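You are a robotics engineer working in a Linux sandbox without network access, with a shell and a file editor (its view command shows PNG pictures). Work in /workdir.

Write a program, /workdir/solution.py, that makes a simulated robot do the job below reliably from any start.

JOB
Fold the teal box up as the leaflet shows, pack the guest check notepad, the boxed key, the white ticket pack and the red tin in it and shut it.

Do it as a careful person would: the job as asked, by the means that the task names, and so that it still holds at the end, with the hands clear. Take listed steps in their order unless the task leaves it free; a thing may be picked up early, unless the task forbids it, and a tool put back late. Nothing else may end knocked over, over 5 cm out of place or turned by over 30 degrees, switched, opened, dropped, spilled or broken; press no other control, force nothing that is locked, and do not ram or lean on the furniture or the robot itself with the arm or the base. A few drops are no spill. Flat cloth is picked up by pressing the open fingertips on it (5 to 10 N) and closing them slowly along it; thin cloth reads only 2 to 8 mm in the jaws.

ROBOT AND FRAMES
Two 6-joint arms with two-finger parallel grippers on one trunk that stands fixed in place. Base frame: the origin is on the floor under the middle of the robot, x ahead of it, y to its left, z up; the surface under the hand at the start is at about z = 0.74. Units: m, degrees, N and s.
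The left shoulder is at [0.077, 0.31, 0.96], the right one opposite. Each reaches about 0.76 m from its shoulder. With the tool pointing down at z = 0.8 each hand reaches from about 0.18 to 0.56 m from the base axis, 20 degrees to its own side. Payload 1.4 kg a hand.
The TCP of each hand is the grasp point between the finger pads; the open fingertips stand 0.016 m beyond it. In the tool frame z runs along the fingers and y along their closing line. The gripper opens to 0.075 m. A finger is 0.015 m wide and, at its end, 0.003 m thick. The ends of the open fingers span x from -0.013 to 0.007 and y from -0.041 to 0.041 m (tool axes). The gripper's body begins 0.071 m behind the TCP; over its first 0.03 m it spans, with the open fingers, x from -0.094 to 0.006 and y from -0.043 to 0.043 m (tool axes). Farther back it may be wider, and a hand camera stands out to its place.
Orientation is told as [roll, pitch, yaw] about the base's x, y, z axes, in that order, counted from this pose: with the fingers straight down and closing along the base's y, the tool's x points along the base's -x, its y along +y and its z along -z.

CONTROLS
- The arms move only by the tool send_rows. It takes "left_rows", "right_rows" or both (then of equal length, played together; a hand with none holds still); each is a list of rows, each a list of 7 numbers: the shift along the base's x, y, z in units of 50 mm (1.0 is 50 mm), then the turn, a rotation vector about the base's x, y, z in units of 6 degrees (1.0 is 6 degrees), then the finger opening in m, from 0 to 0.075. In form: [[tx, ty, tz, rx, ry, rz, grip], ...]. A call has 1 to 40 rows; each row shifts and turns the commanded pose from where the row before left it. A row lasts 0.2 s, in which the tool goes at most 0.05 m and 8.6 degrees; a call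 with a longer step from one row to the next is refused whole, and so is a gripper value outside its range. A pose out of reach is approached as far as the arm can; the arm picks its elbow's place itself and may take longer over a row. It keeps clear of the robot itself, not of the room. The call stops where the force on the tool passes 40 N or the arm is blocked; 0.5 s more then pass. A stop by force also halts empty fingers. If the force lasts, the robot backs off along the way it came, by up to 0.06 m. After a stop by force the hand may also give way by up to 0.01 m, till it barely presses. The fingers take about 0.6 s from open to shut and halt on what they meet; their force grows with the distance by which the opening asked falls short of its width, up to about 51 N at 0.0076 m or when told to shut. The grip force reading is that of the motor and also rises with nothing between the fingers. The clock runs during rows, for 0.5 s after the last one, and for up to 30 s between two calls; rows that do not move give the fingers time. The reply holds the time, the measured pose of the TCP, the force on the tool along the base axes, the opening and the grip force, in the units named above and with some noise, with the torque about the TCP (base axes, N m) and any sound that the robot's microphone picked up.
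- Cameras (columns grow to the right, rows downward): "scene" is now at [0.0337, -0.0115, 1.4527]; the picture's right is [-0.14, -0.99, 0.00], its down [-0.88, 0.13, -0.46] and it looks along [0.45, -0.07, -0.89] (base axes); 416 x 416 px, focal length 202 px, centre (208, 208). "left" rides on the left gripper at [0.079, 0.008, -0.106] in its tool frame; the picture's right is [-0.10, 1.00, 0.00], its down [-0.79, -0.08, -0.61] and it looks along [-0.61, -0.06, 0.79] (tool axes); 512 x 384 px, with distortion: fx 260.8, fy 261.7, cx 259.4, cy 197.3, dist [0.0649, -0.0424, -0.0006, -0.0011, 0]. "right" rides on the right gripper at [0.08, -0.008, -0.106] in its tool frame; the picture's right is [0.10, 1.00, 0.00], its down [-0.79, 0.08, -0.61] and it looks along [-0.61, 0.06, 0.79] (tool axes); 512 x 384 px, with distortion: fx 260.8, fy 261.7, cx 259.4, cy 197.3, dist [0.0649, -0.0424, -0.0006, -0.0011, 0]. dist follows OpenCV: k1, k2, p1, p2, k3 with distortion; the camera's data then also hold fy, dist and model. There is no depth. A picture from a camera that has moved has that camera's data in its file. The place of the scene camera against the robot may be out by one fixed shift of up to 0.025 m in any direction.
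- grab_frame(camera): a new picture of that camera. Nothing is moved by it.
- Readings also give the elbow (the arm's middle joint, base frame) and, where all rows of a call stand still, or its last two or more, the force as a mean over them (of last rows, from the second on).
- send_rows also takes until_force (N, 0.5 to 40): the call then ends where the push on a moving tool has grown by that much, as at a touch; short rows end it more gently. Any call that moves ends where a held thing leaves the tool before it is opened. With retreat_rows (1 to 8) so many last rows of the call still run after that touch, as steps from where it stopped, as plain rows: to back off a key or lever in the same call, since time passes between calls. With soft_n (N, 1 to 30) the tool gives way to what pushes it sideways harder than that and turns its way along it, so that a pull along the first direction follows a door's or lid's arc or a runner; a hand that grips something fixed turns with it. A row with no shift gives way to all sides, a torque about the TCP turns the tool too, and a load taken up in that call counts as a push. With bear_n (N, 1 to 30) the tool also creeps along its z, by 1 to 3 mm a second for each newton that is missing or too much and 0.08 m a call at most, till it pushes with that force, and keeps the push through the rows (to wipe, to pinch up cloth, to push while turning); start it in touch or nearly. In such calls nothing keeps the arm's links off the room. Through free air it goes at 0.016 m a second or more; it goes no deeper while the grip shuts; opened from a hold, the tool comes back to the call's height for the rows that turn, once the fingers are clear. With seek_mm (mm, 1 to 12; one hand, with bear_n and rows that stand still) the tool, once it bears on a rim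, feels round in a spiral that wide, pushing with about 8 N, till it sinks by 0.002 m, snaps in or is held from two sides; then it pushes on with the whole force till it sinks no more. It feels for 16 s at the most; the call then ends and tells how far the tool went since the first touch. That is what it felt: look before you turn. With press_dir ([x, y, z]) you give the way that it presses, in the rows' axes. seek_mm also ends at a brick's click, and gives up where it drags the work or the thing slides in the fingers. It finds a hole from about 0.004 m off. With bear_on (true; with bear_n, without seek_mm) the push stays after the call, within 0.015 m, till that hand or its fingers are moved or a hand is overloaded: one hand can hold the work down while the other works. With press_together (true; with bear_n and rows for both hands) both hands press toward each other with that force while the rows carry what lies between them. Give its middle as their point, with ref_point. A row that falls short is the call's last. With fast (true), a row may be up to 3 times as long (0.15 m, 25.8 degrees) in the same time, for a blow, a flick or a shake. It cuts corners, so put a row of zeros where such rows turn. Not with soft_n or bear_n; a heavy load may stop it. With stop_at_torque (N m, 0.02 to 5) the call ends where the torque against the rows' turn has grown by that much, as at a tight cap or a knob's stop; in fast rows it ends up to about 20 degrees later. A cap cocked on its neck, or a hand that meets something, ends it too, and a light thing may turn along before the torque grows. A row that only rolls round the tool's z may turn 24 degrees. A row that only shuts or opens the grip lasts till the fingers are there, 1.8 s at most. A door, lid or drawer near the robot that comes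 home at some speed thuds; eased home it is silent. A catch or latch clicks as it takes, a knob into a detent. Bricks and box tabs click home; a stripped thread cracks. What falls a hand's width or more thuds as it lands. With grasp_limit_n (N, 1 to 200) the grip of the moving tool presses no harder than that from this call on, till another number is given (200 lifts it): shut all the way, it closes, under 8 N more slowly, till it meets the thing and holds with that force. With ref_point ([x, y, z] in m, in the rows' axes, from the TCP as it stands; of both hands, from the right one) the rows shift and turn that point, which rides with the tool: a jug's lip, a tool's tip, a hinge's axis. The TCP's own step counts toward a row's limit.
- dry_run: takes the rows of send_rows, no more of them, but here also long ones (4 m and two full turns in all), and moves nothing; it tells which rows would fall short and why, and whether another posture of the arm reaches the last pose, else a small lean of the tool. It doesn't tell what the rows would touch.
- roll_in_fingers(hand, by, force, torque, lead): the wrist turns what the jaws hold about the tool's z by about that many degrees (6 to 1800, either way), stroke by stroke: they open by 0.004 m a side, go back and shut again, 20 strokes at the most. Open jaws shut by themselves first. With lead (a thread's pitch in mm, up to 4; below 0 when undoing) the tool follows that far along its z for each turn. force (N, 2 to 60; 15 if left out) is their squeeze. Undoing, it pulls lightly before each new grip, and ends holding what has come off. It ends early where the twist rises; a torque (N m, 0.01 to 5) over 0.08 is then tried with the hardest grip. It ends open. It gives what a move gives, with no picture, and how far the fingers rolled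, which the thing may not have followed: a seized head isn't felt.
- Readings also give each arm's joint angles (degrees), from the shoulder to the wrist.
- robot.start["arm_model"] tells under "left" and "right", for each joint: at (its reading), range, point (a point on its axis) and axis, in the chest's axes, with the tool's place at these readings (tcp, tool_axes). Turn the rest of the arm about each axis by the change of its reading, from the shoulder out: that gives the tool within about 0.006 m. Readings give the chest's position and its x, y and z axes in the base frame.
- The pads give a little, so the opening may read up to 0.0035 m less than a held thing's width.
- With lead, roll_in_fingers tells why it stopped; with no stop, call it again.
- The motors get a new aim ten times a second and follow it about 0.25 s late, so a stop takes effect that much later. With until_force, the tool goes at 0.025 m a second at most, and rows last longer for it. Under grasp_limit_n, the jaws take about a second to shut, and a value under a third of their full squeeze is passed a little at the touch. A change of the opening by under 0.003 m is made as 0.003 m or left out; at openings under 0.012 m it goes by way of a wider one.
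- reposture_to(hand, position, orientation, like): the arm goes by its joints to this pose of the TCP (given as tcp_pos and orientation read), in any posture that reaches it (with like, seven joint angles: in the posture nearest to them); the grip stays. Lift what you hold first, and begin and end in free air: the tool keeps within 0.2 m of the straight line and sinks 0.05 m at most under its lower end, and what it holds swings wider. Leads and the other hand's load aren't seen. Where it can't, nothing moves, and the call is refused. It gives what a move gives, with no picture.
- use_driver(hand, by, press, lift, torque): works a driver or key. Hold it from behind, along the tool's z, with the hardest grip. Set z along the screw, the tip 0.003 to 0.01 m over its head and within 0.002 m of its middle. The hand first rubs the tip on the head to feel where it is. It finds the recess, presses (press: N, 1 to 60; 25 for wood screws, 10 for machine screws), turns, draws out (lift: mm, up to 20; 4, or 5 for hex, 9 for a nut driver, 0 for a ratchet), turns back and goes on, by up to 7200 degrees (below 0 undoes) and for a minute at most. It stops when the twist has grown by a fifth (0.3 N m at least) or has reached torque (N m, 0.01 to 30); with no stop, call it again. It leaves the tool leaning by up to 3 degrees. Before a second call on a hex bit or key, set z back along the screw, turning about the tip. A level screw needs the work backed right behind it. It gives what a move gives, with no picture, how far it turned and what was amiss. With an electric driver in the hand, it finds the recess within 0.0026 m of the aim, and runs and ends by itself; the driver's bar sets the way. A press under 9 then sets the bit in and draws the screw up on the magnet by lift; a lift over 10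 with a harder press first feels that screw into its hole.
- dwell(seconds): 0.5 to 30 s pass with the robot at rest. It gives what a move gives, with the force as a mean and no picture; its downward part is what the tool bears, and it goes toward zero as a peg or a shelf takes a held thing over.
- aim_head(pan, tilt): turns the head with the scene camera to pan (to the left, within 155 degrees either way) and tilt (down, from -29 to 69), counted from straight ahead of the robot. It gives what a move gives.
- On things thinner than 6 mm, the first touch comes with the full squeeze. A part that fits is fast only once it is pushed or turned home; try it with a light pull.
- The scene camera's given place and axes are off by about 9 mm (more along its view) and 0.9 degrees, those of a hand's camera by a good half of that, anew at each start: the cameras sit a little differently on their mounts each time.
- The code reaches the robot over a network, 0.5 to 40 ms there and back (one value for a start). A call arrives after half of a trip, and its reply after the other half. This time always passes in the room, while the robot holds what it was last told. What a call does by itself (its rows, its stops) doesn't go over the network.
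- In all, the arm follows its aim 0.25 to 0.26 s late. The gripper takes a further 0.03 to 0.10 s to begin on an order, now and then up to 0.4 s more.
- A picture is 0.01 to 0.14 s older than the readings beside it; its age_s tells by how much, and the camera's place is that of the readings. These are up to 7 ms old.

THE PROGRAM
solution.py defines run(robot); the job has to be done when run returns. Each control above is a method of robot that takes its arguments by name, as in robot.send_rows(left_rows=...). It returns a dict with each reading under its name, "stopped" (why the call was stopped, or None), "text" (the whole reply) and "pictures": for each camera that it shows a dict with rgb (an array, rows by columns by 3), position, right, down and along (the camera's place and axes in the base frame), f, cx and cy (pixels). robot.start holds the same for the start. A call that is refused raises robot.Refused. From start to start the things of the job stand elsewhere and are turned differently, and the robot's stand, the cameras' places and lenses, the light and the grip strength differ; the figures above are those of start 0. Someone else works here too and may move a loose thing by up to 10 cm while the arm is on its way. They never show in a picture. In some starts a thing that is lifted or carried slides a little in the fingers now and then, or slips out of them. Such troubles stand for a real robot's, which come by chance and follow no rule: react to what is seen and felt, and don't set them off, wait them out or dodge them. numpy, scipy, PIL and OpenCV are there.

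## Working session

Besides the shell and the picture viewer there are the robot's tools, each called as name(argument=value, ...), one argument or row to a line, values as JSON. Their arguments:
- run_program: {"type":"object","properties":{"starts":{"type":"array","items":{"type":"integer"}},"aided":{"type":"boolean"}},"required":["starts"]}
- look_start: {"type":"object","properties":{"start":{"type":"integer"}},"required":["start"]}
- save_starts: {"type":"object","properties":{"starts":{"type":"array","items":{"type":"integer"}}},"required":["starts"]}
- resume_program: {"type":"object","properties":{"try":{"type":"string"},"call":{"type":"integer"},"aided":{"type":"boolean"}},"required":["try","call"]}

Start 0 reads:
clock: 0.0
left_tcp_pos: [0.2685, 0.4524, 1.0178]
left_orientation: [0.7, -0.1, 0.2]
left_contact_force: [-0.8, -0.3, -0.6]
left_wrist_torque: [-0.02, 0.01, -0.03]
left_finger_gap: 0.075
left_grip_force: 0.0
left_joint angles: [-30.8, 5.1, 0.0, 90.6, 83.9, 90.5, -30.7]
left_elbow: [0.097, 0.322, 1.2229]
right_tcp_pos: [0.2853, -0.173, 1.027]
right_orientation: [0.2, 0.2, 0.0]
right_contact_force: [-0.6, -0.2, 0.4]
right_wrist_torque: [0.0, 0.02, 0.0]
right_finger_gap: 0.075
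right_grip_force: 0.1
right_joint angles: [25.1, 6.5, 0.0, 87.1, 86.5, 89.8, 25.2]
right_elbow: [0.105, -0.279, 1.2221]
chest position: [-0.0001, 0.0, 0.9599]
chest axes: [[1.0, 0.0, 0.0], [0.0, 1.0, 0.0], [0.0, 0.0, 1.0]]
head pan, tilt: [-8.2, 62.8]
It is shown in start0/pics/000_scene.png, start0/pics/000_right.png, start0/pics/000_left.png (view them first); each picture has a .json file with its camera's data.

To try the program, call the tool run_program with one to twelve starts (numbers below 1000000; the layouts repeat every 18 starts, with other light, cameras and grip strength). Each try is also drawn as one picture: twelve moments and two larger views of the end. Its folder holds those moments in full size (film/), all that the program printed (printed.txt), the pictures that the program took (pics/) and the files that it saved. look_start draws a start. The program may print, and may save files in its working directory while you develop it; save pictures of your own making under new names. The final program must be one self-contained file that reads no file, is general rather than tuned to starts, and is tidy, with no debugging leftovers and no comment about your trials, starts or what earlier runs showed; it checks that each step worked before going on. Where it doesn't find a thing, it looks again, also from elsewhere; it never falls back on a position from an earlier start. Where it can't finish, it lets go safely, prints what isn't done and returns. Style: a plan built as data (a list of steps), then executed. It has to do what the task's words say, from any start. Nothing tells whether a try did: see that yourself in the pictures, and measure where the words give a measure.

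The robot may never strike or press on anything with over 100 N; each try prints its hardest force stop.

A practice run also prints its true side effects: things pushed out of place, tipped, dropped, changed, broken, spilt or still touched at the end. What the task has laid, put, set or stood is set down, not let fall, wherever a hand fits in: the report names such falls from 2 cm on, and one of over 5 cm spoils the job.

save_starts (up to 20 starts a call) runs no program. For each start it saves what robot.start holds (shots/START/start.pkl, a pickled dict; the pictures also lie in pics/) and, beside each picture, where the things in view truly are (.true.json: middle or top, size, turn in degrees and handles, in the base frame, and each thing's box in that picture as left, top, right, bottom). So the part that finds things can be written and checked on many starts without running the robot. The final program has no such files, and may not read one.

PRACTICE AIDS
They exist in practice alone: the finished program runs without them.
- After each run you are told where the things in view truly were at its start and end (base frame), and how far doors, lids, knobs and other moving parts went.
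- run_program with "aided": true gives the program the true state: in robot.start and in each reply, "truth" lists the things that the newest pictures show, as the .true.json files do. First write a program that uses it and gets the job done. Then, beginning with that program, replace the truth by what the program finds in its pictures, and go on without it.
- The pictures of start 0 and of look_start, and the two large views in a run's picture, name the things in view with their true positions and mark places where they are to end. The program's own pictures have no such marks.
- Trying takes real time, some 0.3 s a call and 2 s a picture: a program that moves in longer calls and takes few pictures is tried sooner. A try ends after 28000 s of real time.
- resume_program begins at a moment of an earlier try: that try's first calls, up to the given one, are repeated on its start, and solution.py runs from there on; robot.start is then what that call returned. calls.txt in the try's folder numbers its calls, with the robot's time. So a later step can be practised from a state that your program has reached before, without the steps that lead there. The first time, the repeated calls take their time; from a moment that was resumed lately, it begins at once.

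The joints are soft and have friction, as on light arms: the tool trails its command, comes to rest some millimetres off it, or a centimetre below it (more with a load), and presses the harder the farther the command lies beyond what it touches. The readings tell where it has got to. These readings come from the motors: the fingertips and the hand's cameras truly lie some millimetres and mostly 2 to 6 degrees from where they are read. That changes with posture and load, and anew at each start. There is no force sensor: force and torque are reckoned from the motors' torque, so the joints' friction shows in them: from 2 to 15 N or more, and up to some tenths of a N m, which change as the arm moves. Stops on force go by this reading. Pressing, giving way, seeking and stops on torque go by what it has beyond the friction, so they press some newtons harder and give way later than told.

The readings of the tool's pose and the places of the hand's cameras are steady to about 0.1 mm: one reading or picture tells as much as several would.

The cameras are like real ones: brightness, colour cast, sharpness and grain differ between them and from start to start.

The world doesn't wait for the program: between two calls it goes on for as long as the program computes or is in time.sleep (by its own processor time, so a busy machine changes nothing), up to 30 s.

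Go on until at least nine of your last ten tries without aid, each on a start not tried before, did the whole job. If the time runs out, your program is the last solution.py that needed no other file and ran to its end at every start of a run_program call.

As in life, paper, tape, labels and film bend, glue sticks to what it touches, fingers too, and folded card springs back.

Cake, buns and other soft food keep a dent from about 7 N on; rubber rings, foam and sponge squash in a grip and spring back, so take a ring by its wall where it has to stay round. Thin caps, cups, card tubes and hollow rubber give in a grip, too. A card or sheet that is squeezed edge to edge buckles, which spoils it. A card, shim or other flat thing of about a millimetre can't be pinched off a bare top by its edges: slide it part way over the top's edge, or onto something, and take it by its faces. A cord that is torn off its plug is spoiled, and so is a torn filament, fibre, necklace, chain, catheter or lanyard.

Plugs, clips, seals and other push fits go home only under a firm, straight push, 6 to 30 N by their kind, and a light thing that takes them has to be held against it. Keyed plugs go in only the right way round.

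```bash
cd /workdir; ls -laR . | head -50; cat start0/pics/*.json; nproc; free -g; python3 -V
```

```text
.:
total 16
drwxr-xr-x  4 agent agent 4096 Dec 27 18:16 .
drwxr-xr-x 22 root  root  4096 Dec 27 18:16 ..
drwxr-xr-x  2 agent agent 4096 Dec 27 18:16 pics
drwxr-xr-x  3 agent agent 4096 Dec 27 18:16 start0

./pics:
total 8
drwxr-xr-x 2 agent agent 4096 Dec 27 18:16 .
drwxr-xr-x 4 agent agent 4096 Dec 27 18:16 ..

./start0:
total 12
drwxr-xr-x 3 agent agent 4096 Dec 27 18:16 .
drwxr-xr-x 4 agent agent 4096 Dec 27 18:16 ..
drwxr-xr-x 2 agent agent 4096 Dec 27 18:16 pics

./start0/pics:
total 828
drwxr-xr-x 2 agent agent   4096 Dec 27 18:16 .
drwxr-xr-x 3 agent agent   4096 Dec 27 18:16 ..
-rw-r--r-- 1 agent agent    278 Jan  1  1970 000_left.json
-rw-r--r-- 1 agent agent 263676 Jan  1  1970 000_left.png
-rw-r--r-- 1 agent agent    279 Jan  1  1970 000_right.json
-rw-r--r-- 1 agent agent 292610 Jan  1  1970 000_right.png
-rw-r--r-- 1 agent agent    199 Jan  1  1970 000_scene.json
-rw-r--r-- 1 agent agent 264649 Jan  1  1970 000_scene.png
{"position": [0.1887, 0.4589, 1.1248], "right": [0.0953, 0.9954, 0.0109], "down": [0.7875, -0.0821, 0.6108], "along": [0.6088, -0.0496, -0.7917], "f": 260.8, "cx": 259.4, "cy": 197.3, "fy": 261.7, "dist": [0.0649, -0.0424, -0.0006, -0.0011, 0], "model": "radial", "age_s": 0.11}{"position": [0.2066, -0.1821, 1.1328], "right": [-0.0958, 0.9954, 0.0027], "down": [0.7899, 0.0745, 0.6087], "along": [0.6057, 0.0605, -0.7934], "f": 260.8, "cx": 259.4, "cy": 197.3, "fy": 261.7, "dist": [0.0649, -0.0424, -0.0006, -0.0011, 0], "model": "radial", "age_s": 0.128}{"position": [0.0337, -0.0115, 1.4527], "right": [-0.1424, -0.9898, 0.0], "down": [-0.8807, 0.1267, -0.4564], "along": [0.4517, -0.065, -0.8898], "f": 201.6, "cx": 208.0, "cy": 208.0, "age_s":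 0.117}2
               total        used        free      shared  buff/cache   available
Mem:               3           0           3           0           0           3
Swap:              0           0           0
Python 3.13.15
```

View /workdir/start0/pics/000_scene.png

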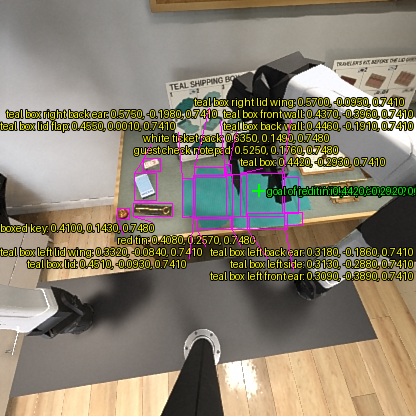

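View /workdir/start0/pics/000_right.png

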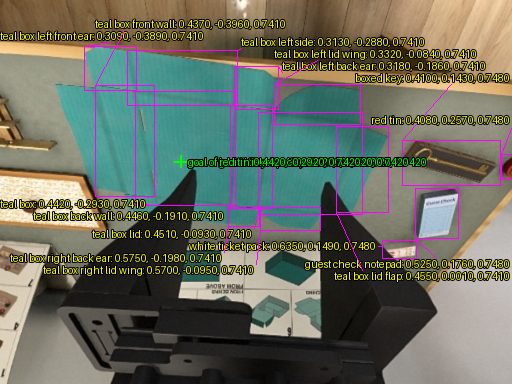

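View /workdir/start0/pics/000_left.png

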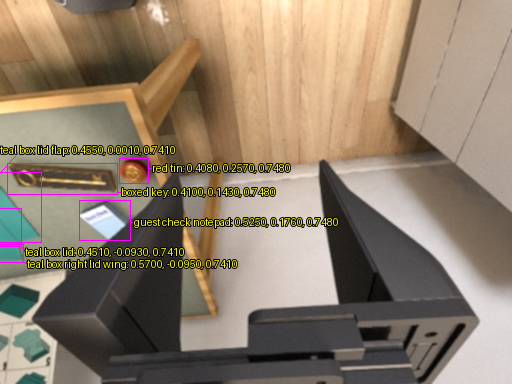

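save_starts(
  starts=[0,1,2,3,4,5,6,7,8,9,10,11,12,13,14,15,16,17],
)

```text
shots/0: start.pkl, pics/000_scene.true.json, pics/000_right.true.json, pics/000_left.true.json
shots/1: start.pkl, pics/000_scene.true.json, pics/000_right.true.json, pics/000_left.true.json
shots/2: start.pkl, pics/000_scene.true.json, pics/000_right.true.json, pics/000_left.true.json
shots/3: start.pkl, pics/000_scene.true.json, pics/000_right.true.json, pics/000_left.true.json
shots/4: start.pkl, pics/000_scene.true.json, pics/000_right.true.json, pics/000_left.true.json
shots/5: start.pkl, pics/000_scene.true.json, pics/000_right.true.json, pics/000_left.true.json
shots/6: start.pkl, pics/000_scene.true.json, pics/000_right.true.json, pics/000_left.true.json
shots/7: start.pkl, pics/000_scene.true.json, pics/000_right.true.json, pics/000_left.true.json
shots/8: start.pkl, pics/000_scene.true.json, pics/000_right.true.json, pics/000_left.true.json
shots/9: start.pkl, pics/000_scene.true.json, pics/000_right.true.json, pics/000_left.true.json
shots/10: start.pkl, pics/000_scene.true.json, pics/000_right.true.json, pics/000_left.true.json
shots/11: start.pkl, pics/000_scene.true.json, pics/000_right.true.json, pics/000_left.true.json
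shots/12: start.pkl, pics/000_scene.true.json, pics/000_right.true.json, pics/000_left.true.json
shots/13: start.pkl, pics/000_scene.true.json, pics/000_right.true.json, pics/000_left.true.json
shots/14: start.pkl, pics/000_scene.true.json, pics/000_right.true.json, pics/000_left.true.json
shots/15: start.pkl, pics/000_scene.true.json, pics/000_right.true.json, pics/000_left.true.json
shots/16: start.pkl, pics/000_scene.true.json, pics/000_right.true.json, pics/000_left.true.json
shots/17: start.pkl, pics/000_scene.true.json, pics/000_right.true.json, pics/000_left.true.json
```

look_start(
  start=1,
)

```text
clock: 0.0
left_tcp_pos: [0.325, 0.0797, 0.9507]
left_orientation: [0.2, 0.0, 0.1]
left_contact_force: [0.3, 0.2, -1.1]
left_wrist_torque: [0.01, 0.04, 0.0]
left_finger_gap: 0.075
left_grip_force: 0.2
left_joint angles: [35.6, 24.0, 0.0, 82.0, 74.0, 90.1, 35.6]
left_elbow: [0.1641, 0.2259, 1.201]
right_tcp_pos: [0.2862, -0.1724, 1.0071]
right_orientation: [0.2, 0.0, -0.1]
right_contact_force: [1.0, -1.1, 0.5]
right_wrist_torque: [-0.05, -0.01, -0.01]
right_finger_gap: 0.075
right_grip_force: 0.1
right_joint angles: [25.2, 6.0, 0.0, 92.1, 81.8, 89.8, 25.3]
right_elbow: [0.1031, -0.2798, 1.2231]
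chest position: [-0.0001, 0.0, 0.9599]
chest axes: [[1.0, 0.0, 0.0], [0.0, 1.0, 0.0], [0.0, 0.0, 1.0]]
head pan, tilt: [-19.3, 66.4]
pictures: runs/002_start1/pics/000_scene.png, runs/002_start1/pics/000_right.png, runs/002_start1/pics/000_left.png
```

```bash
cd /workdir; ls shots/0 shots/0/pics; cat shots/0/pics/000_scene.true.json; echo; python3 -c "
import pickle
d=pickle.load(open('shots/0/start.pkl','rb'))
for k,v in d.items():
    if k=='pictures':
        for c,p in v.items(): print(c,{a:(b if a!='rgb' else b.shape) for a,b in p.items()})
    else: print(k,repr(v))
"; pip list 2>/dev/null
```

```text
shots/0:
pics
start.pkl

shots/0/pics:
000_left.json
000_left.png
000_left.true.json
000_right.json
000_right.png
000_right.true.json
000_scene.json
000_scene.png
000_scene.true.json
{"time_s": 0.0, "things": [{"name": "teal box", "centre": [0.442, -0.293, 0.741], "size": [0.202, 0.149, 0.002], "yaw": -3.0, "tilt": 0, "foot_top_z": [0.74, 0.742], "box": [240, 173, 284, 216]}, {"name": "guest check notepad", "centre": [0.525, 0.176, 0.748], "size": [0.054, 0.108, 0.016], "yaw": 109.0, "tilt": 0, "foot_top_z": [0.74, 0.756], "box": [134, 173, 156, 200]}, {"name": "teal box inside", "top": [0.442, -0.292, 0.742], "size": [0.176, 0.116], "yaw": -3.0}, {"name": "boxed key", "centre": [0.41, 0.143, 0.748], "size": [0.146, 0.038, 0.016], "yaw": -101.0, "tilt": 0, "foot_top_z": [0.74, 0.756], "box": [133, 203, 172, 216]}, {"name": "white ticket pack", "centre": [0.635, 0.149, 0.748], "size": [0.032, 0.064, 0.016], "yaw": 20.0, "tilt": 0, "foot_top_z": [0.74, 0.756], "box": [143, 158, 160, 171]}, {"name": "red tin", "centre": [0.408, 0.257, 0.748], "size": [0.04, 0.04, 0.016], "yaw": 173.0, "tilt": 0, "foot_top_z": [0.74, 0.756], "box": [117, 208, 129, 219]}, {"name": "teal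 box left back ear", "centre": [0.318, -0.186, 0.741], "handles": [[0.33, -0.164, 0.741]], "moves": "turns", "axis": [1.0, -0.05, 0.0], "pivot": [0.316, -0.215, 0.741], "now": 0.0, "shut_open": [90.0, 0.0], "box": [232, 216, 249, 229]}, {"name": "teal box left lid wing", "centre": [0.332, -0.084, 0.741], "handles": [[0.314, -0.069, 0.741]], "moves": "turns", "axis": [0.05, 1.0, 0.0], "pivot": [0.354, -0.088, 0.741], "now": 0.0, "shut_open": [90.0, 0.0], "box": [197, 216, 231, 229]}, {"name": "teal box left side", "centre": [0.313, -0.288, 0.741], "moves": "turns", "axis": [0.05, 1.0, 0.0], "pivot": [0.341, -0.289, 0.741], "now": 0.0, "shut_open": [90.0, 0.0], "box": [247, 213, 287, 229]}, {"name": "teal box back wall", "centre": [0.446, -0.191, 0.741], "moves": "turns", "axis": [1.0, -0.05, 0.0], "pivot": [0.445, -0.219, 0.741], "now": -0.0, "shut_open": [90.0, 0.0], "box": [226, 174, 246, 216]}, {"name": "teal box lid", "centre": [0.451, -0.093, 0.741], "moves": "turns", "axis": [1.0, -0.05, 0.0], "pivot": [0.448, -0.164, 0.741], "now": 0.0, "shut_open": [90.0, 0.0], "box": [193, 175, 232, 218]}, {"name": "teal box left front ear", "centre": [0.309, -0.389, 0.741], "handles": [[0.319, -0.412, 0.741]], "moves": "turns", "axis": [-1.0, 0.05, 0.0], "pivot": [0.31, -0.36, 0.741], "now": -0.0, "shut_open": [90.0, 0.0], "box": [284, 212, 302, 225]}, {"name": "teal box lid flap", "centre": [0.455, 0.001, 0.741], "handles": [[0.456, 0.018, 0.741]], "moves": "turns", "axis": [1.0, -0.05, 0.0], "pivot": [0.454, -0.022, 0.741], "now": -0.0, "shut_open": [90.0, 0.0], "box": [182, 178, 195, 217]}, {"name": "teal box front wall", "centre": [0.437, -0.396, 0.741], "moves": "turns", "axis": [-1.0, 0.05, 0.0], "pivot": [0.438, -0.368, 0.741], "now": -0.0, "shut_open": [90.0, 0.0], "box":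 [282, 177, 298, 213]}, {"name": "teal box right back ear", "centre": [0.575, -0.198, 0.741], "handles": [[0.571, -0.175, 0.741]], "moves": "turns", "axis": [1.0, -0.05, 0.0], "pivot": [0.574, -0.227, 0.741], "now": 0.0, "shut_open": [90.0, 0.0], "box": [224, 164, 231, 174]}, {"name": "teal box right lid wing", "centre": [0.57, -0.095, 0.741], "handles": [[0.589, -0.082, 0.741]], "moves": "turns", "axis": [-0.05, -1.0, 0.0], "pivot": [0.548, -0.097, 0.741], "now": 0.0, "shut_open": [90.0, 0.0], "box": [194, 167, 225, 177]}]}
stopped None
text 'clock: 0.0\nleft_tcp_pos: [0.2685, 0.4524, 1.0178]\nleft_orientation: [0.7, -0.1, 0.2]\nleft_contact_force: [-0.8, -0.3, -0.6]\nleft_wrist_torque: [-0.02, 0.01, -0.03]\nleft_finger_gap: 0.075\nleft_grip_force: 0.0\nleft_joint angles: [-30.8, 5.1, 0.0, 90.6, 83.9, 90.5, -30.7]\nleft_elbow: [0.097, 0.322, 1.2229]\nright_tcp_pos: [0.2853, -0.173, 1.027]\nright_orientation: [0.2, 0.2, 0.0]\nright_contact_force: [-0.6, -0.2, 0.4]\nright_wrist_torque: [0.0, 0.02, 0.0]\nright_finger_gap: 0.075\nright_grip_force: 0.1\nright_joint angles: [25.1, 6.5, 0.0, 87.1, 86.5, 89.8, 25.2]\nright_elbow: [0.105, -0.279, 1.2221]\nchest position: [-0.0001, 0.0, 0.9599]\nchest axes: [[1.0, 0.0, 0.0], [0.0, 1.0, 0.0], [0.0, 0.0, 1.0]]\nhead pan, tilt: [-8.2, 62.8]'
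clock 0.0
left_tcp_pos [0.2685, 0.4524, 1.0178]
left_orientation [0.7, -0.1, 0.2]
left_contact_force [-0.8, -0.3, -0.6]
left_wrist_torque [-0.02, 0.01, -0.03]
left_finger_gap 0.075
left_grip_force 0.0
left_joint angles [-30.8, 5.1, 0.0, 90.6, 83.9, 90.5, -30.7]
left_elbow [0.097, 0.322, 1.2229]
right_tcp_pos [0.2853, -0.173, 1.027]
right_orientation [0.2, 0.2, 0.0]
right_contact_force [-0.6, -0.2, 0.4]
right_wrist_torque [0.0, 0.02, 0.0]
right_finger_gap 0.075
right_grip_force 0.1
right_joint angles [25.1, 6.5, 0.0, 87.1, 86.5, 89.8, 25.2]
right_elbow [0.105, -0.279, 1.2221]
chest position [-0.0001, 0.0, 0.9599]
chest axes [[1.0, 0.0, 0.0], [0.0, 1.0, 0.0], [0.0, 0.0, 1.0]]
head pan, tilt [-8.2, 62.8]
scene {'position': array([ 0.0337, -0.0115,  1.4527]), 'right': array([-0.1424, -0.9898,  0.    ]), 'down': array([-0.8807,  0.1267, -0.4564]), 'along': array([ 0.4517, -0.065 , -0.8898]), 'f': 201.6, 'cx': 208.0, 'cy': 208.0, 'age_s': 0.117, 'rgb': (416, 416, 3)}
right {'position': array([ 0.2066, -0.1821,  1.1328]), 'right': array([-0.0958,  0.9954,  0.0027]), 'down': array([0.7899, 0.0745, 0.6087]), 'along': array([ 0.6057,  0.0605, -0.7934]), 'f': 260.8, 'cx': 259.4, 'cy': 197.3, 'fy': 261.7, 'dist': array([ 0.0649, -0.0424, -0.0006, -0.0011,  0.    ]), 'model': 'radial', 'age_s': 0.128, 'rgb': (384, 512, 3)}
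left {'position': array([0.1887, 0.4589, 1.1248]), 'right': array([0.0953, 0.9954, 0.0109]), 'down': array([ 0.7875, -0.0821,  0.6108]), 'along': array([ 0.6088, -0.0496, -0.7917]), 'f': 260.8, 'cx': 259.4, 'cy': 197.3, 'fy': 261.7, 'dist': array([ 0.0649, -0.0424, -0.0006, -0.0011,  0.    ]), 'model': 'radial', 'age_s': 0.11, 'rgb': (384, 512, 3)}
arm_model {'left': {'at': [-30.84, 5.1, 0.0, 90.63, 83.88, 90.55, -30.67], 'range': [[-148.0, 173.0], [-88.0, 118.0], [0.0, 0.0], [2.0, 175.0], [-88.0, 88.0], [2.0, 178.0], [-118.0, 118.0]], 'point': [[0.06, 0.3, -0.0409], [0.0772, 0.3102, 0.0], [0.0772, 0.3102, 0.0], [0.0973, 0.3223, 0.263], [0.3118, 0.4503, 0.2982], [0.3461, 0.4708, 0.2245], [0.3122, 0.451, 0.1889]], 'axis': [[0.0, 0.0, -1.0], [-0.5127, 0.8586, 0.0], [0.0, 0.0, 0.0], [-0.5127, 0.8586, 0.0], [-0.5127, 0.8586, 0.0], [0.8586, 0.5127, 0.0069], [-0.001, -0.0118, 0.9999]], 'slides': [False, False, False, False, False, False, False], 'tcp': [0.2684, 0.4524, 0.0579], 'tool_axes': [[-1.0, -0.003, -0.001], [-0.003, 0.9999, 0.0117], [0.001, 0.0118, -0.9999]]}, 'right': {'at': [25.11, 6.48, 0.0, 87.09, 86.5, 89.77, 25.16], 'range': [[-148.0, 173.0], [-88.0, 118.0], [0.0, 0.0], [2.0, 175.0], [-88.0, 88.0], [2.0, 178.0], [-118.0, 118.0]], 'point': [[0.06, -0.3, -0.0409], [0.0781, -0.2915, 0.0], [0.0781, -0.2915, 0.0], [0.1051, -0.2788, 0.2623], [0.3299, -0.1735, 0.3069], [0.3656, -0.1568, 0.2329], [0.3297, -0.1734, 0.1976]], 'axis': [[0.0, 0.0, 1.0], [-0.4244, 0.9055, 0.0], [0.0, 0.0, 0.0], [-0.4244, 0.9055, 0.0], [-0.4244, 0.9055, 0.0], [-0.9055, -0.4244, 0.0013], [-0.0029, 0.0031, -1.0]], 'slides': [False, False, False, False, False, False, False], 'tcp': [0.2853, -0.173, 0.0668], 'tool_axes': [[-1.0, 0.0007, 0.0029], [0.0008, 1.0, 0.0031], [-0.0029, 0.0031, -1.0]]}}
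```

```bash
cd /workdir; mkdir -p tmp; python3 -c "
import cv2,numpy as np
ims=[cv2.imread(f'shots/{i}/pics/000_scene.png') for i in range(18)]
for k in range(2):
    rows=[np.hstack(ims[k*9+j*3:k*9+j*3+3]) for j in range(3)]
    cv2.imwrite(f'tmp/m{k}.png',np.vstack(rows))
"
```

```text
(no output)
```

View /workdir/tmp/m0.png

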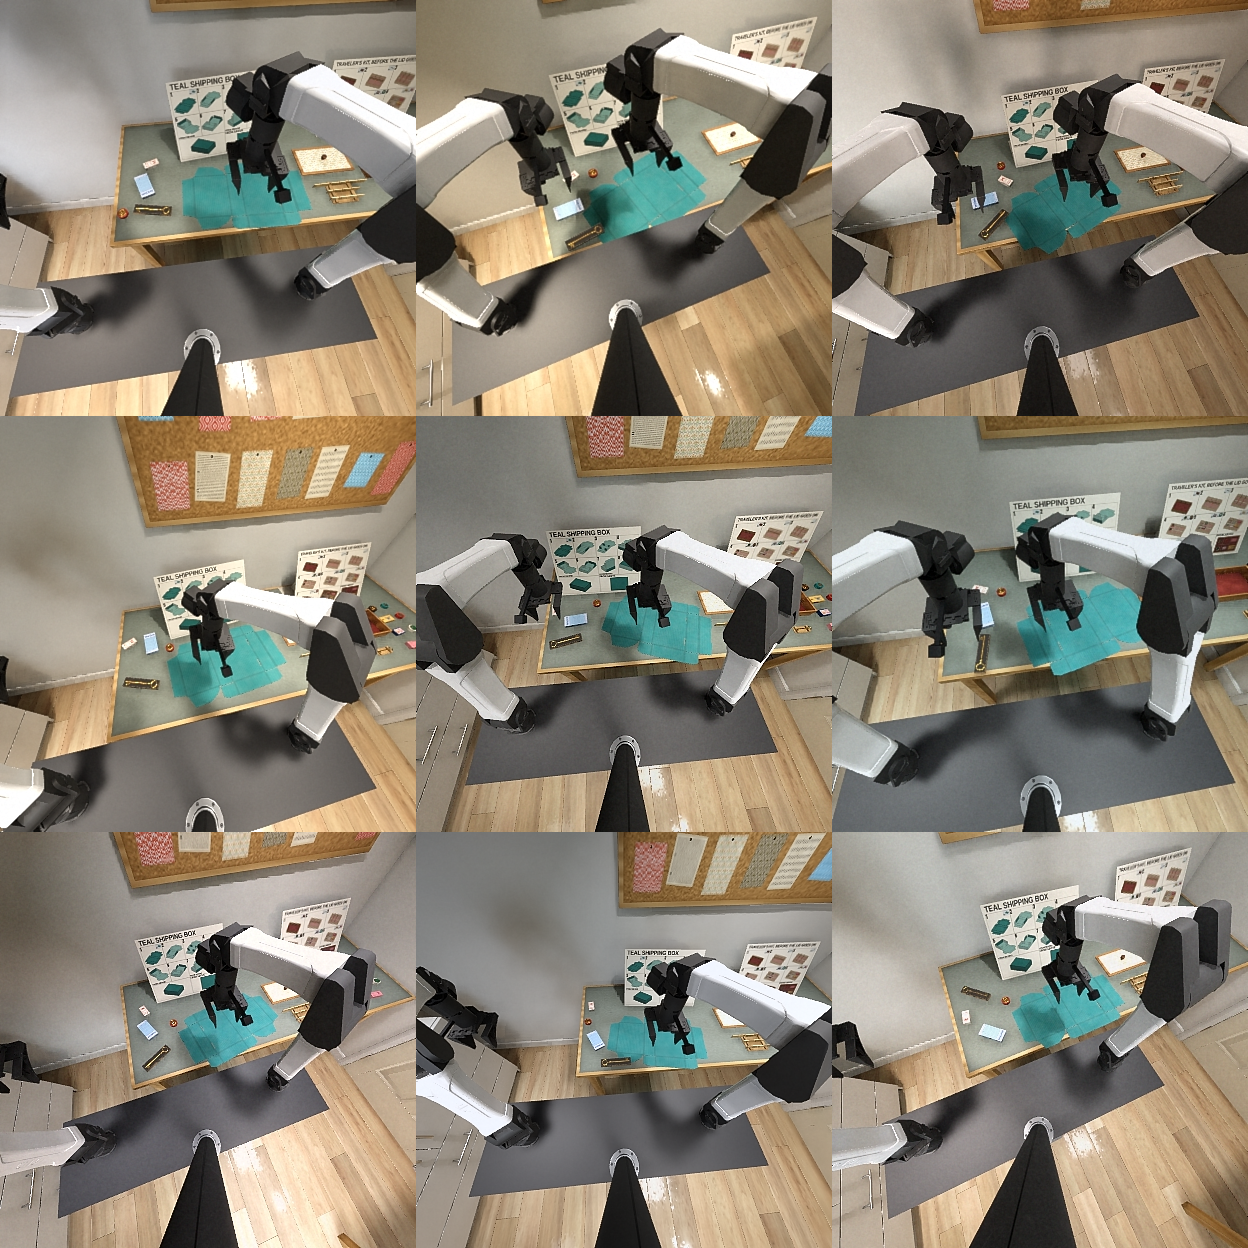

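View /workdir/tmp/m1.png

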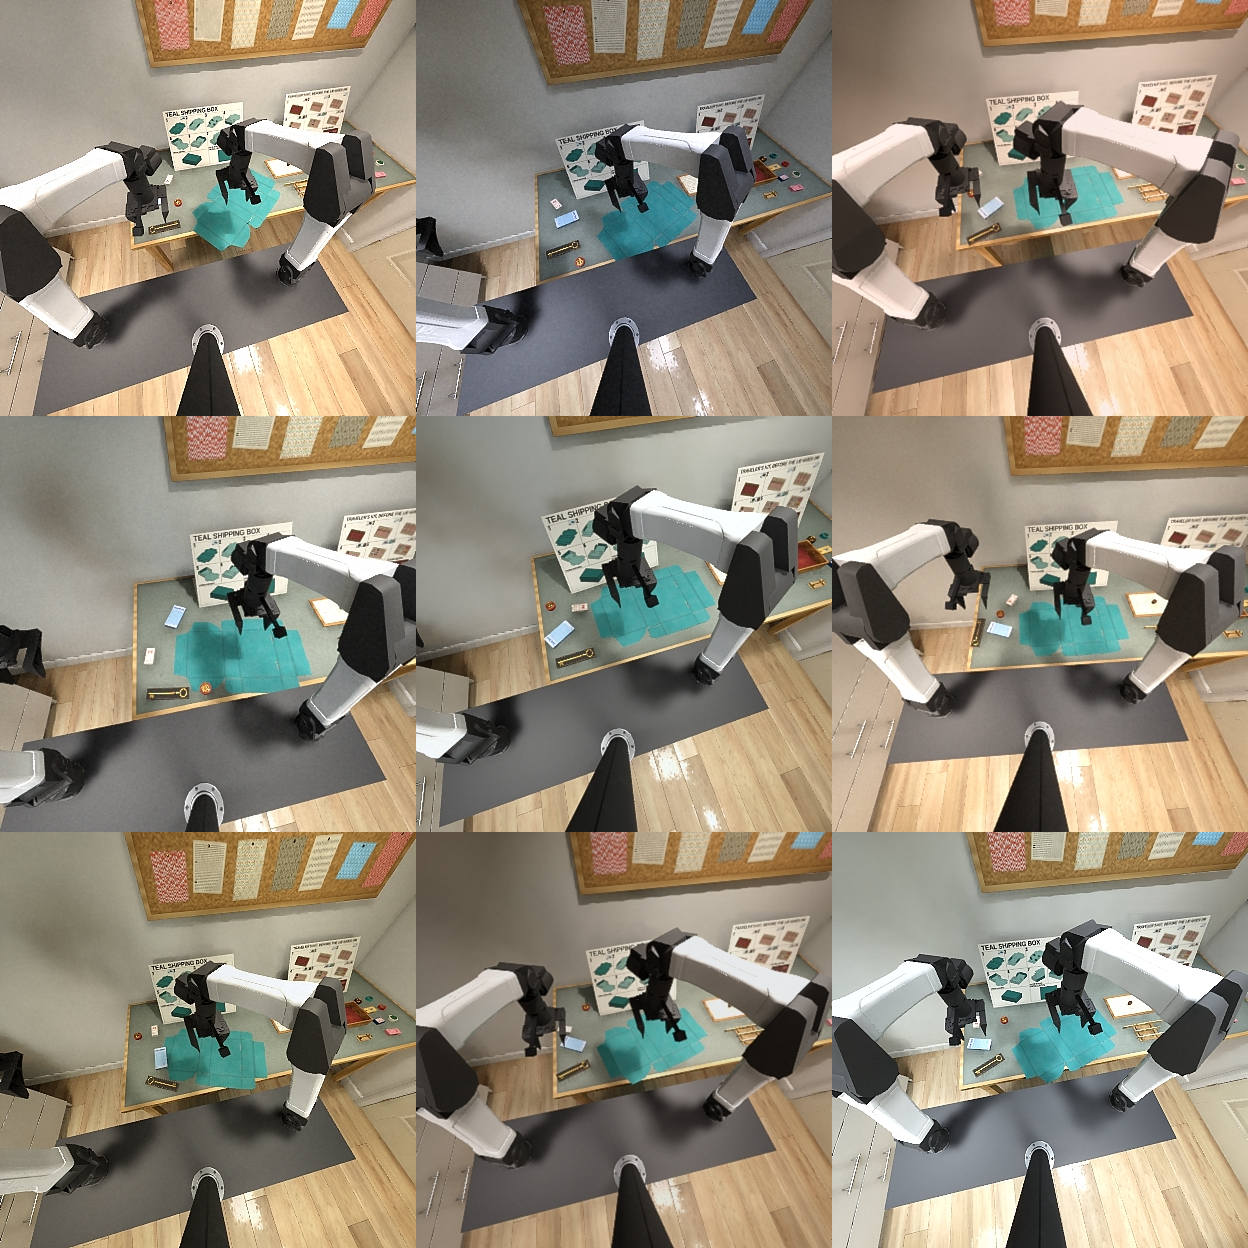

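```bash
cd /workdir; cat > tmp/tab.py <<'E'
import json,numpy as np,pickle
np.set_printoptions(precision=4,suppress=True,linewidth=200)
parts={}
for i in range(18):
    T={}
    for c in ['scene','left','right']:
        for t in json.load(open(f'shots/{i}/pics/000_{c}.true.json'))['things']:
            T[t['name']]=t
    b=T['teal box']
    s=f"{i:2d} box {b['centre']} {b['size']} yaw {b['yaw']} |"
    for n in ['guest check notepad','boxed key','white ticket pack','red tin']:
        if n in T: s+=f" {n[:5]} {T[n]['centre'][:2]} {T[n]['yaw']}"
    print(s)
    others=[n for n in T if not n.startswith('teal') and n not in ['guest check notepad','boxed key','white ticket pack','red tin']]
    if others: print(others)
    a=np.radians(b['yaw']);R=np.array([[np.cos(a),np.sin(a),0],[-np.sin(a),np.cos(a),0],[0,0,1]])
    for n,t in T.items():
        if 'pivot' in t:
            parts.setdefault(n,[]).append(np.r_[R@(np.array(t['centre'])-b['centre']),R@(np.array(t['pivot'])-b['centre']),R@np.array(t['axis']),t['shut_open'],t['now'], R@(np.array(t['handles'][0])-b['centre']) if 'handles' in t else [0,0,0]])
        elif 'size' in t: parts.setdefault(n,[]).append(np.array(t['size']))
for n,v in parts.items():
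    v=np.array(v);print(n,len(v),v.mean(0),v.std(0).max())
E
python3 tmp/tab.py; pip list 2>/dev/null; python3 -c "import cv2,scipy,numpy;print(cv2.__version__,scipy.__version__,numpy.__version__)"; python3 -c "import mujoco" ; python3 -c "import matplotlib"
```

```text
 0 box [0.442, -0.293, 0.741] [0.202, 0.149, 0.002] yaw -3.0 | guest [0.525, 0.176] 109.0 boxed [0.41, 0.143] -101.0 white [0.635, 0.149] 20.0 red t [0.408, 0.257] 173.0
 1 box [0.343, -0.285, 0.741] [0.202, 0.149, 0.002] yaw 16.0 | guest [0.361, 0.087] -176.0 boxed [0.237, 0.056] -81.0 white [0.497, 0.046] 26.0 red t [0.491, -0.046] -142.0
 2 box [0.429, -0.271, 0.741] [0.202, 0.149, 0.002] yaw 21.0 | guest [0.491, 0.124] 7.0 boxed [0.373, 0.098] 131.0 white [0.574, 0.023] 139.0 red t [0.671, 0.031] -118.0
 3 box [0.401, -0.252, 0.741] [0.202, 0.149, 0.002] yaw 6.0 | guest [0.553, 0.141] -83.0 boxed [0.367, 0.183] -108.0 white [0.571, 0.24] 32.0 red t [0.51, 0.055] -13.0
 4 box [0.395, -0.255, 0.741] [0.202, 0.149, 0.002] yaw -18.0 | guest [0.473, 0.194] 6.0 boxed [0.368, 0.236] 102.0 white [0.542, 0.299] -84.0 red t [0.565, 0.092] -35.0
 5 box [0.424, -0.185, 0.741] [0.202, 0.149, 0.002] yaw -167.0 | guest [0.521, 0.139] -79.0 boxed [0.365, 0.148] 172.0 white [0.651, 0.155] 156.0 red t [0.628, 0.068] -110.0
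 6 box [0.387, -0.209, 0.741] [0.202, 0.149, 0.002] yaw -169.0 | guest [0.501, 0.137] 115.0 boxed [0.341, 0.12] -60.0 white [0.621, 0.134] 110.0 red t [0.5, 0.003] -44.0
 7 box [0.447, -0.277, 0.741] [0.202, 0.149, 0.002] yaw -9.0 | guest [0.469, 0.109] 116.0 boxed [0.339, 0.009] 90.0 white [0.712, 0.138] 96.0 red t [0.598, 0.155] -18.0
 8 box [0.376, -0.389, 0.741] [0.202, 0.149, 0.002] yaw 2.0 | guest [0.379, 0.043] 139.0 boxed [0.616, 0.057] 48.0 white [0.5, 0.131] -98.0 red t [0.517, -0.064] 4.0
 9 box [0.486, -0.332, 0.741] [0.202, 0.149, 0.002] yaw 38.0 | guest [0.552, 0.13] -171.0 boxed [0.4, 0.094] 91.0 white [0.681, 0.037] -118.0 red t [0.519, 0.012] -148.0
10 box [0.37, -0.303, 0.741] [0.202, 0.149, 0.002] yaw 23.0 | guest [0.447, 0.144] -171.0 boxed [0.303, 0.177] -86.0 white [0.551, 0.187] 117.0 red t [0.227, 0.114] -7.0
11 box [0.461, -0.283, 0.741] [0.202, 0.149, 0.002] yaw 1.0 | guest [0.45, 0.146] 33.0 boxed [0.331, 0.182] -72.0 white [0.654, 0.215] 34.0 red t [0.549, 0.235] -85.0
12 box [0.342, -0.277, 0.741] [0.202, 0.149, 0.002] yaw -9.0 | guest [0.563, 0.017] -119.0 boxed [0.247, 0.076] -99.0 white [0.398, 0.131] 80.0 red t [0.239, -0.055] -145.0
13 box [0.405, -0.343, 0.741] [0.202, 0.149, 0.002] yaw 3.0 | guest [0.367, 0.122] 31.0 boxed [0.257, 0.08] -89.0 white [0.46, 0.024] -9.0 red t [0.505, 0.14] 125.0
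['leaflet']
14 box [0.384, -0.247, 0.741] [0.202, 0.149, 0.002] yaw 1.0 | guest [0.373, 0.163] -19.0 boxed [0.369, 0.265] 173.0 white [0.54, 0.109] -123.0 red t [0.462, 0.166] 98.0
15 box [0.387, -0.188, 0.741] [0.202, 0.149, 0.002] yaw -18.0 | guest [0.439, 0.121] -90.0 boxed [0.315, 0.125] 63.0 white [0.612, 0.144] 91.0 red t [0.598, 0.233] 119.0
16 box [0.43, -0.277, 0.741] [0.202, 0.149, 0.002] yaw 15.0 | guest [0.46, 0.153] -28.0 boxed [0.333, 0.161] -73.0 white [0.551, 0.19] 160.0 red t [0.67, 0.078] 168.0
17 box [0.402, -0.272, 0.741] [0.202, 0.149, 0.002] yaw 18.0 | guest [0.433, 0.203] -15.0 boxed [0.321, 0.165] -65.0 white [0.567, 0.214] -99.0 red t [0.553, 0.074] 68.0
teal box 18 [0.202 0.149 0.002] 2.7755575615628914e-17
guest check notepad 18 [0.054 0.108 0.016] 4.163336342344337e-17
teal box inside 18 [0.176 0.116] 5.551115123125783e-17
boxed key 18 [0.146 0.038 0.016] 2.7755575615628914e-17
white ticket pack 18 [0.032 0.064 0.016] 2.7755575615628914e-17
red tin 18 [0.04  0.04  0.016] 6.938893903907228e-18
teal box left back ear 17 [-0.1282  0.1017  0.     -0.1288  0.0723  0.      1.0002 -0.001   0.     90.      0.      0.     -0.1171  0.1245  0.    ] 0.004408028658842908
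teal box left lid wing 16 [-0.1185  0.2047  0.     -0.0971  0.2012  0.      0.0014  1.0005  0.     90.      0.      0.     -0.1371  0.2181  0.    ] 0.004179507315317887
teal box left side 18 [-0.1286  0.0001  0.     -0.1009  0.0001  0.      0.0004  1.0002  0.     90.      0.      0.      0.      0.      0.    ] 0.00489573526157227
teal box back wall 18 [ 0.0001  0.1022  0.      0.0002  0.0747  0.      1.0002 -0.0004  0.     90.      0.      0.      0.      0.      0.    ] 0.0048957352615722725
teal box lid 16 [ 0.0003  0.2008  0.      0.0002  0.1297  0.      1.0005 -0.0014  0.     90.      0.      0.      0.      0.      0.    ] 0.004179507315317891
teal box left front ear 14 [-0.1283 -0.1013  0.     -0.1291 -0.0722  0.     -1.0004  0.0003  0.     90.      0.      0.     -0.1172 -0.1242  0.    ] 0.005174536385828236
teal box lid flap 14 [ 0.0003  0.2953  0.      0.0003  0.2716  0.      1.0004 -0.0013  0.     90.      0.      0.      0.0004  0.3116  0.    ] 0.004442928751881839
teal box front wall 13 [-0.0001 -0.1022  0.     -0.0003 -0.0745  0.     -1.0002  0.0006  0.     90.      0.      0.      0.      0.      0.    ] 0.0052887619888413034
teal box right back ear 18 [ 0.1283  0.1014  0.      0.129   0.0722  0.      1.0002 -0.0004  0.     90.      0.      0.      0.1241  0.1242  0.    ] 0.0048957352615722725
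teal box right lid wing 14 [ 0.119   0.2043  0.      0.0975  0.201   0.     -0.0004 -1.0002  0.     90.      0.      0.      0.1376  0.2178  0.    ] 0.005180510386035102
teal box right side 12 [ 0.1286 -0.0002  0.      0.1012 -0.0002  0.      0.0008 -0.9998  0.     90.      0.      0.      0.      0.      0.    ] 0.0045303433058082555
teal box right front ear 2 [ 0.1285 -0.1004  0.      0.129  -0.0714  0.     -0.9985 -0.0076  0.     90.      0.      0.      0.125  -0.1237  0.    ] 0.0017150145167319465
teal box wall top 5 [ 0.0002 -0.132   0.     -0.     -0.1296  0.     -1.0004 -0.0015  0.     90.      0.      0.      0.      0.      0.    ] 0.005133901024704655
teal box inner wall 2 [ 0.001  -0.1613  0.      0.0006 -0.1341  0.     -0.9985 -0.0076  0.     90.      0.      0.      0.001  -0.1807  0.    ] 0.0017150145167319465
leaflet 1 [0.42  0.193 0.265] 0.0
4.12.0 1.16.1 2.3.5Traceback (most recent call last):
  File "<string>", line 1, in <module>
    import matplotlib
ModuleNotFoundError: No module named 'matplotlib'
```

View /workdir/shots/5/pics/000_right.png

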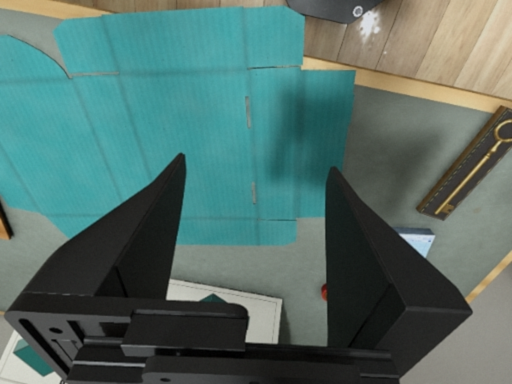

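```bash
cd /workdir; python3 -c "import mujoco; print(mujoco.__version__)"; python3 -c "import torch"; grep -h -o '{"name": "leaflet"[^}]*}' shots/*/pics/*.true.json
cat > solution.py <<'E'
import numpy as np
from scipy.spatial.transform import Rotation as Rot
R0=np.diag([-1.,1,-1])
def pose(r,h):
    return np.array(r[h+'_tcp_pos']), Rot.from_euler('xyz',r[h+'_orientation'],degrees=True)
def run(robot):
    r=robot.start
    cmd={h:pose(r,h) for h in ('left','right')}
    def go(h,p,e,g=0.075):
        p0,q0=cmd[h]; q=Rot.from_euler('xyz',e,degrees=True)
        d=np.array(p)-p0; w=np.degrees((q*q0.inv()).as_rotvec())
        n=int(max(np.linalg.norm(d)/0.04,np.linalg.norm(w)/7,1))+1
        rows=[list(d/n/0.05)+list(w/n/6)+[g]]*n
        r=robot.send_rows(**{h+'_rows':rows})
        cmd[h]=(np.array(p),q)
        print(r['text']); print(r.keys(), r['pictures'].keys())
        return r
    print([t for t in r['truth']] if isinstance(r['truth'],list) else r['truth'])
    go('right',[0.45,-0.17,1.0],[0,0,0])
    go('right',[0.58,-0.17,0.98],[0,-25,0])
    print(robot.grab_frame(camera='right')['text'])
    go('right',[0.62,-0.08,0.96],[0,-35,0])
    robot.grab_frame(camera='right')
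    go('right',[0.62,-0.26,0.96],[0,-35,0])
    robot.grab_frame(camera='right')
    go('right',[0.55,-0.17,0.94],[0,-45,0])
    robot.grab_frame(camera='right')
    go('right',[0.3,-0.55,1.0],[0,0,0])
    robot.grab_frame(camera='scene')
E
```

```text
3.10.0
{"name": "leaflet", "centre": [0.659, -0.155, 0.873], "size": [0.42, 0.193, 0.265], "yaw": -84.0, "tilt": 0, "foot_top_z": [0.74, 1.005], "box": [-11, 234, 76, 400]}
{"name": "leaflet", "centre": [0.659, -0.155, 0.873], "size": [0.42, 0.193, 0.265], "yaw": -84.0, "tilt": 0, "foot_top_z": [0.74, 1.005], "box": [86, 233, 340, 401]}
{"name": "leaflet", "centre": [0.659, -0.155, 0.873], "size": [0.42, 0.193, 0.265], "yaw": -84.0, "tilt": 0, "foot_top_z": [0.74, 1.005], "box": [125, 81, 242, 178]}Traceback (most recent call last):
  File "<string>", line 1, in <module>
    import torch
ModuleNotFoundError: No module named 'torch'
```

run_program(
  starts=[0],
  aided=true,
)

```text
start 0: the program ran to its end; ended at 10 s after 11 calls; force stops 0; side effects: none; picture: runs/003_start0/film.png
truly, at the start (base frame, m): teal box middle [0.442, -0.293, 0.741], turned -3.0 degrees; guest check notepad middle [0.525, 0.176, 0.748], turned 109.0 degrees; teal box inside top [0.442, -0.292, 0.742], turned -3.0 degrees; boxed key middle [0.41, 0.143, 0.748], turned -101.0 degrees; white ticket pack middle [0.635, 0.149, 0.748], turned 20.0 degrees; red tin middle [0.408, 0.257, 0.748], turned 173.0 degrees; teal box left back ear middle [0.318, -0.186, 0.741], turned to 0.0 degrees (shut 90.0, open 0.0); teal box left lid wing middle [0.332, -0.084, 0.741], turned to 0.0 degrees (shut 90.0, open 0.0); teal box left side middle [0.313, -0.288, 0.741], turned to 0.0 degrees (shut 90.0, open 0.0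); teal box back wall middle [0.446, -0.191, 0.741], turned to -0.0 degrees (shut 90.0, open 0.0); teal box lid middle [0.451, -0.093, 0.741], turned to 0.0 degrees (shut 90.0, open 0.0); teal box left front ear middle [0.309, -0.389, 0.741], turned to -0.0 degrees (shut 90.0, open 0.0); teal box lid flap middle [0.455, 0.001, 0.741], turned to -0.0 degrees (shut 90.0, open 0.0); teal box front wall middle [0.437, -0.396, 0.741], turned to -0.0 degrees (shut 90.0, open 0.0); teal box right back ear middle [0.575, -0.198, 0.741], turned to 0.0 degrees (shut 90.0, open 0.0); teal box right lid wing middle [0.57, -0.095, 0.741], turned to 0.0 degrees (shut 90.0, open 0.0)
truly, at the end (base frame, m): teal box middle [0.442, -0.293, 0.741], turned -3.0 degrees; guest check notepad middle [0.525, 0.176, 0.748], turned 109.0 degrees; teal box inside top [0.442, -0.292, 0.742], turned -3.0 degrees; boxed key middle [0.41, 0.143, 0.748], turned -101.0 degrees; white ticket pack middle [0.635, 0.149, 0.748], turned 20.0 degrees; red tin middle [0.408, 0.257, 0.748], turned 173.0 degrees; short divider middle [0.366, -0.625, 0.755], turned -90.0 degrees; short divider middle [0.4, -0.625, 0.755], turned -90.0 degrees; teal box left front ear middle [0.309, -0.389, 0.741], turned to -0.0 degrees (shut 90.0, open 0.0); divider rest middle [0.4, -0.625, 0.746], turned -90.0 degrees; long divider middle [0.434, -0.625, 0.755], turned -90.0 degrees; teal box inner wall middle [0.434, -0.455, 0.741], turned to -0.0 degrees (shut 90.0, open 0.0); teal box wall top middle [0.436, -0.425, 0.741], turned to -0.0 degrees (shut 90.0, open 0.0); teal box front wall middle [0.437, -0.396, 0.741], turned to -0.0 degrees (shut 90.0, open 0.0); teal box left side middle [0.313, -0.288, 0.741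], turned to 0.0 degrees (shut 90.0, open 0.0); keepsake box lid middle [0.57, -0.608, 0.756], turned -90.0 degrees
truly, parts that move: teal box left back ear turns from 90 (shut) to 0 (open) degrees: 0 at the start, 0 to 0 on the way, 0 at the end; teal box left lid wing turns from 90 (shut) to 0 (open) degrees: 0 at the start, 0 to 0 on the way, 0 at the end; teal box left side turns from 90 (shut) to 0 (open) degrees: 0 at the start, 0 to 0 on the way, 0 at the end; teal box back wall turns from 90 (shut) to 0 (open) degrees: -0 at the start, -0 to -0 on the way, -0 at the end; teal box lid turns from 90 (shut) to 0 (open) degrees: 0 at the start, 0 to 0 on the way, 0 at the end; teal box left front ear turns from 90 (shut) to 0 (open) degrees: -0 at the start, -0 to -0 on the way, -0 at the end; teal box lid flap turns from 90 (shut) to 0 (open) degrees: -0 at the start, -0 to -0 on the way, -0 at the end; teal box front wall turns from 90 (shut) to 0 (open) degrees: -0 at the start, -0 to -0 on the way, -0 at the end
 -0.1, 0.2]
left_contact_force: [0.9, 0.9, 0.3]
left_wrist_torque: [0.0, -0.03, 0.01]
left_finger_gap: 0.075
left_grip_force: 0.1
left_joint angles: [-30.8, 5.1, 0.0, 90.6, 83.9, 90.6, -30.7]
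left_elbow: [0.097, 0.322, 1.2229]
right_tcp_pos: [0.4724, -0.1709, 0.9489]
right_orientation: [0.1, -44.9, 0.1]
right_contact_force: [4.1, 1.2, 0.2]
right_wrist_torque: [0.02, 0.04, 0.04]
right_finger_gap: 0.075
right_grip_force: 0.0
right_joint angles: [21.5, 8.2, 0.0, 111.5, 17.4, 104.8, 15.5]
right_elbow: [0.114, -0.279, 1.2211]
right joints allow a turn about the tool's z of: [100.0, -140.0]
chest position: [-0.0001, 0.0, 0.9599]
chest axes: [[1.0, 0.0, 0.0], [0.0, 1.0, 0.0], [0.0, 0.0, 1.0]]
head pan, tilt: [-8.2, 62.8]
dict_keys(['stopped', 'text', 'clock', 'left_tcp_pos', 'left_orientation', 'left_contact_force', 'left_wrist_torque', 'left_finger_gap', 'left_grip_force', 'left_joint angles', 'left_elbow', 'right_tcp_pos', 'right_orientation', 'right_contact_force', 'right_wrist_torque', 'right_finger_gap', 'right_grip_force', 'right_joint angles', 'right_elbow', "right joints allow a turn about the tool's z of", 'chest position', 'chest axes', 'head pan, tilt', 'truth', 'pictures']) dict_keys([])
clock: 9.7
left_tcp_pos: [0.2685, 0.4524, 1.0178]
left_orientation: [0.7, -0.1, 0.2]
left_contact_force: [-0.8, 0.1, 0.5]
left_wrist_torque: [-0.04, 0.0, 0.0]
left_finger_gap: 0.075
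left_grip_force: 0.1
left_joint angles: [-30.8, 5.1, 0.0, 90.6, 83.9, 90.6, -30.7]
left_elbow: [0.097, 0.322, 1.2229]
right_tcp_pos: [0.223, -0.5492, 1.0111]
right_orientation: [0.2, -0.4, 0.1]
right_contact_force: [-1.9, 3.6, -1.6]
right_wrist_torque: [-0.02, -0.03, 0.0]
right_finger_gap: 0.075
right_grip_force: 0.0
right_joint angles: [-50.5, 11.7, 0.0, 84.4, 83.7, 89.6, -50.5]
right_elbow: [0.1069, -0.3571, 1.2179]
right joints allow a turn about the tool's z of: [180.0, -60.0]
chest position: [-0.0001, 0.0, 0.9599]
chest axes: [[1.0, 0.0, 0.0], [0.0, 1.0, 0.0], [0.0, 0.0, 1.0]]
head pan, tilt: [-8.2, 62.8]
dict_keys(['stopped', 'text', 'clock', 'left_tcp_pos', 'left_orientation', 'left_contact_force', 'left_wrist_torque', 'left_finger_gap', 'left_grip_force', 'left_joint angles', 'left_elbow', 'right_tcp_pos', 'right_orientation', 'right_contact_force', 'right_wrist_torque', 'right_finger_gap', 'right_grip_force', 'right_joint angles', 'right_elbow', "right joints allow a turn about the tool's z of", 'chest position', 'chest axes', 'head pan, tilt', 'truth', 'pictures']) dict_keys([])
```

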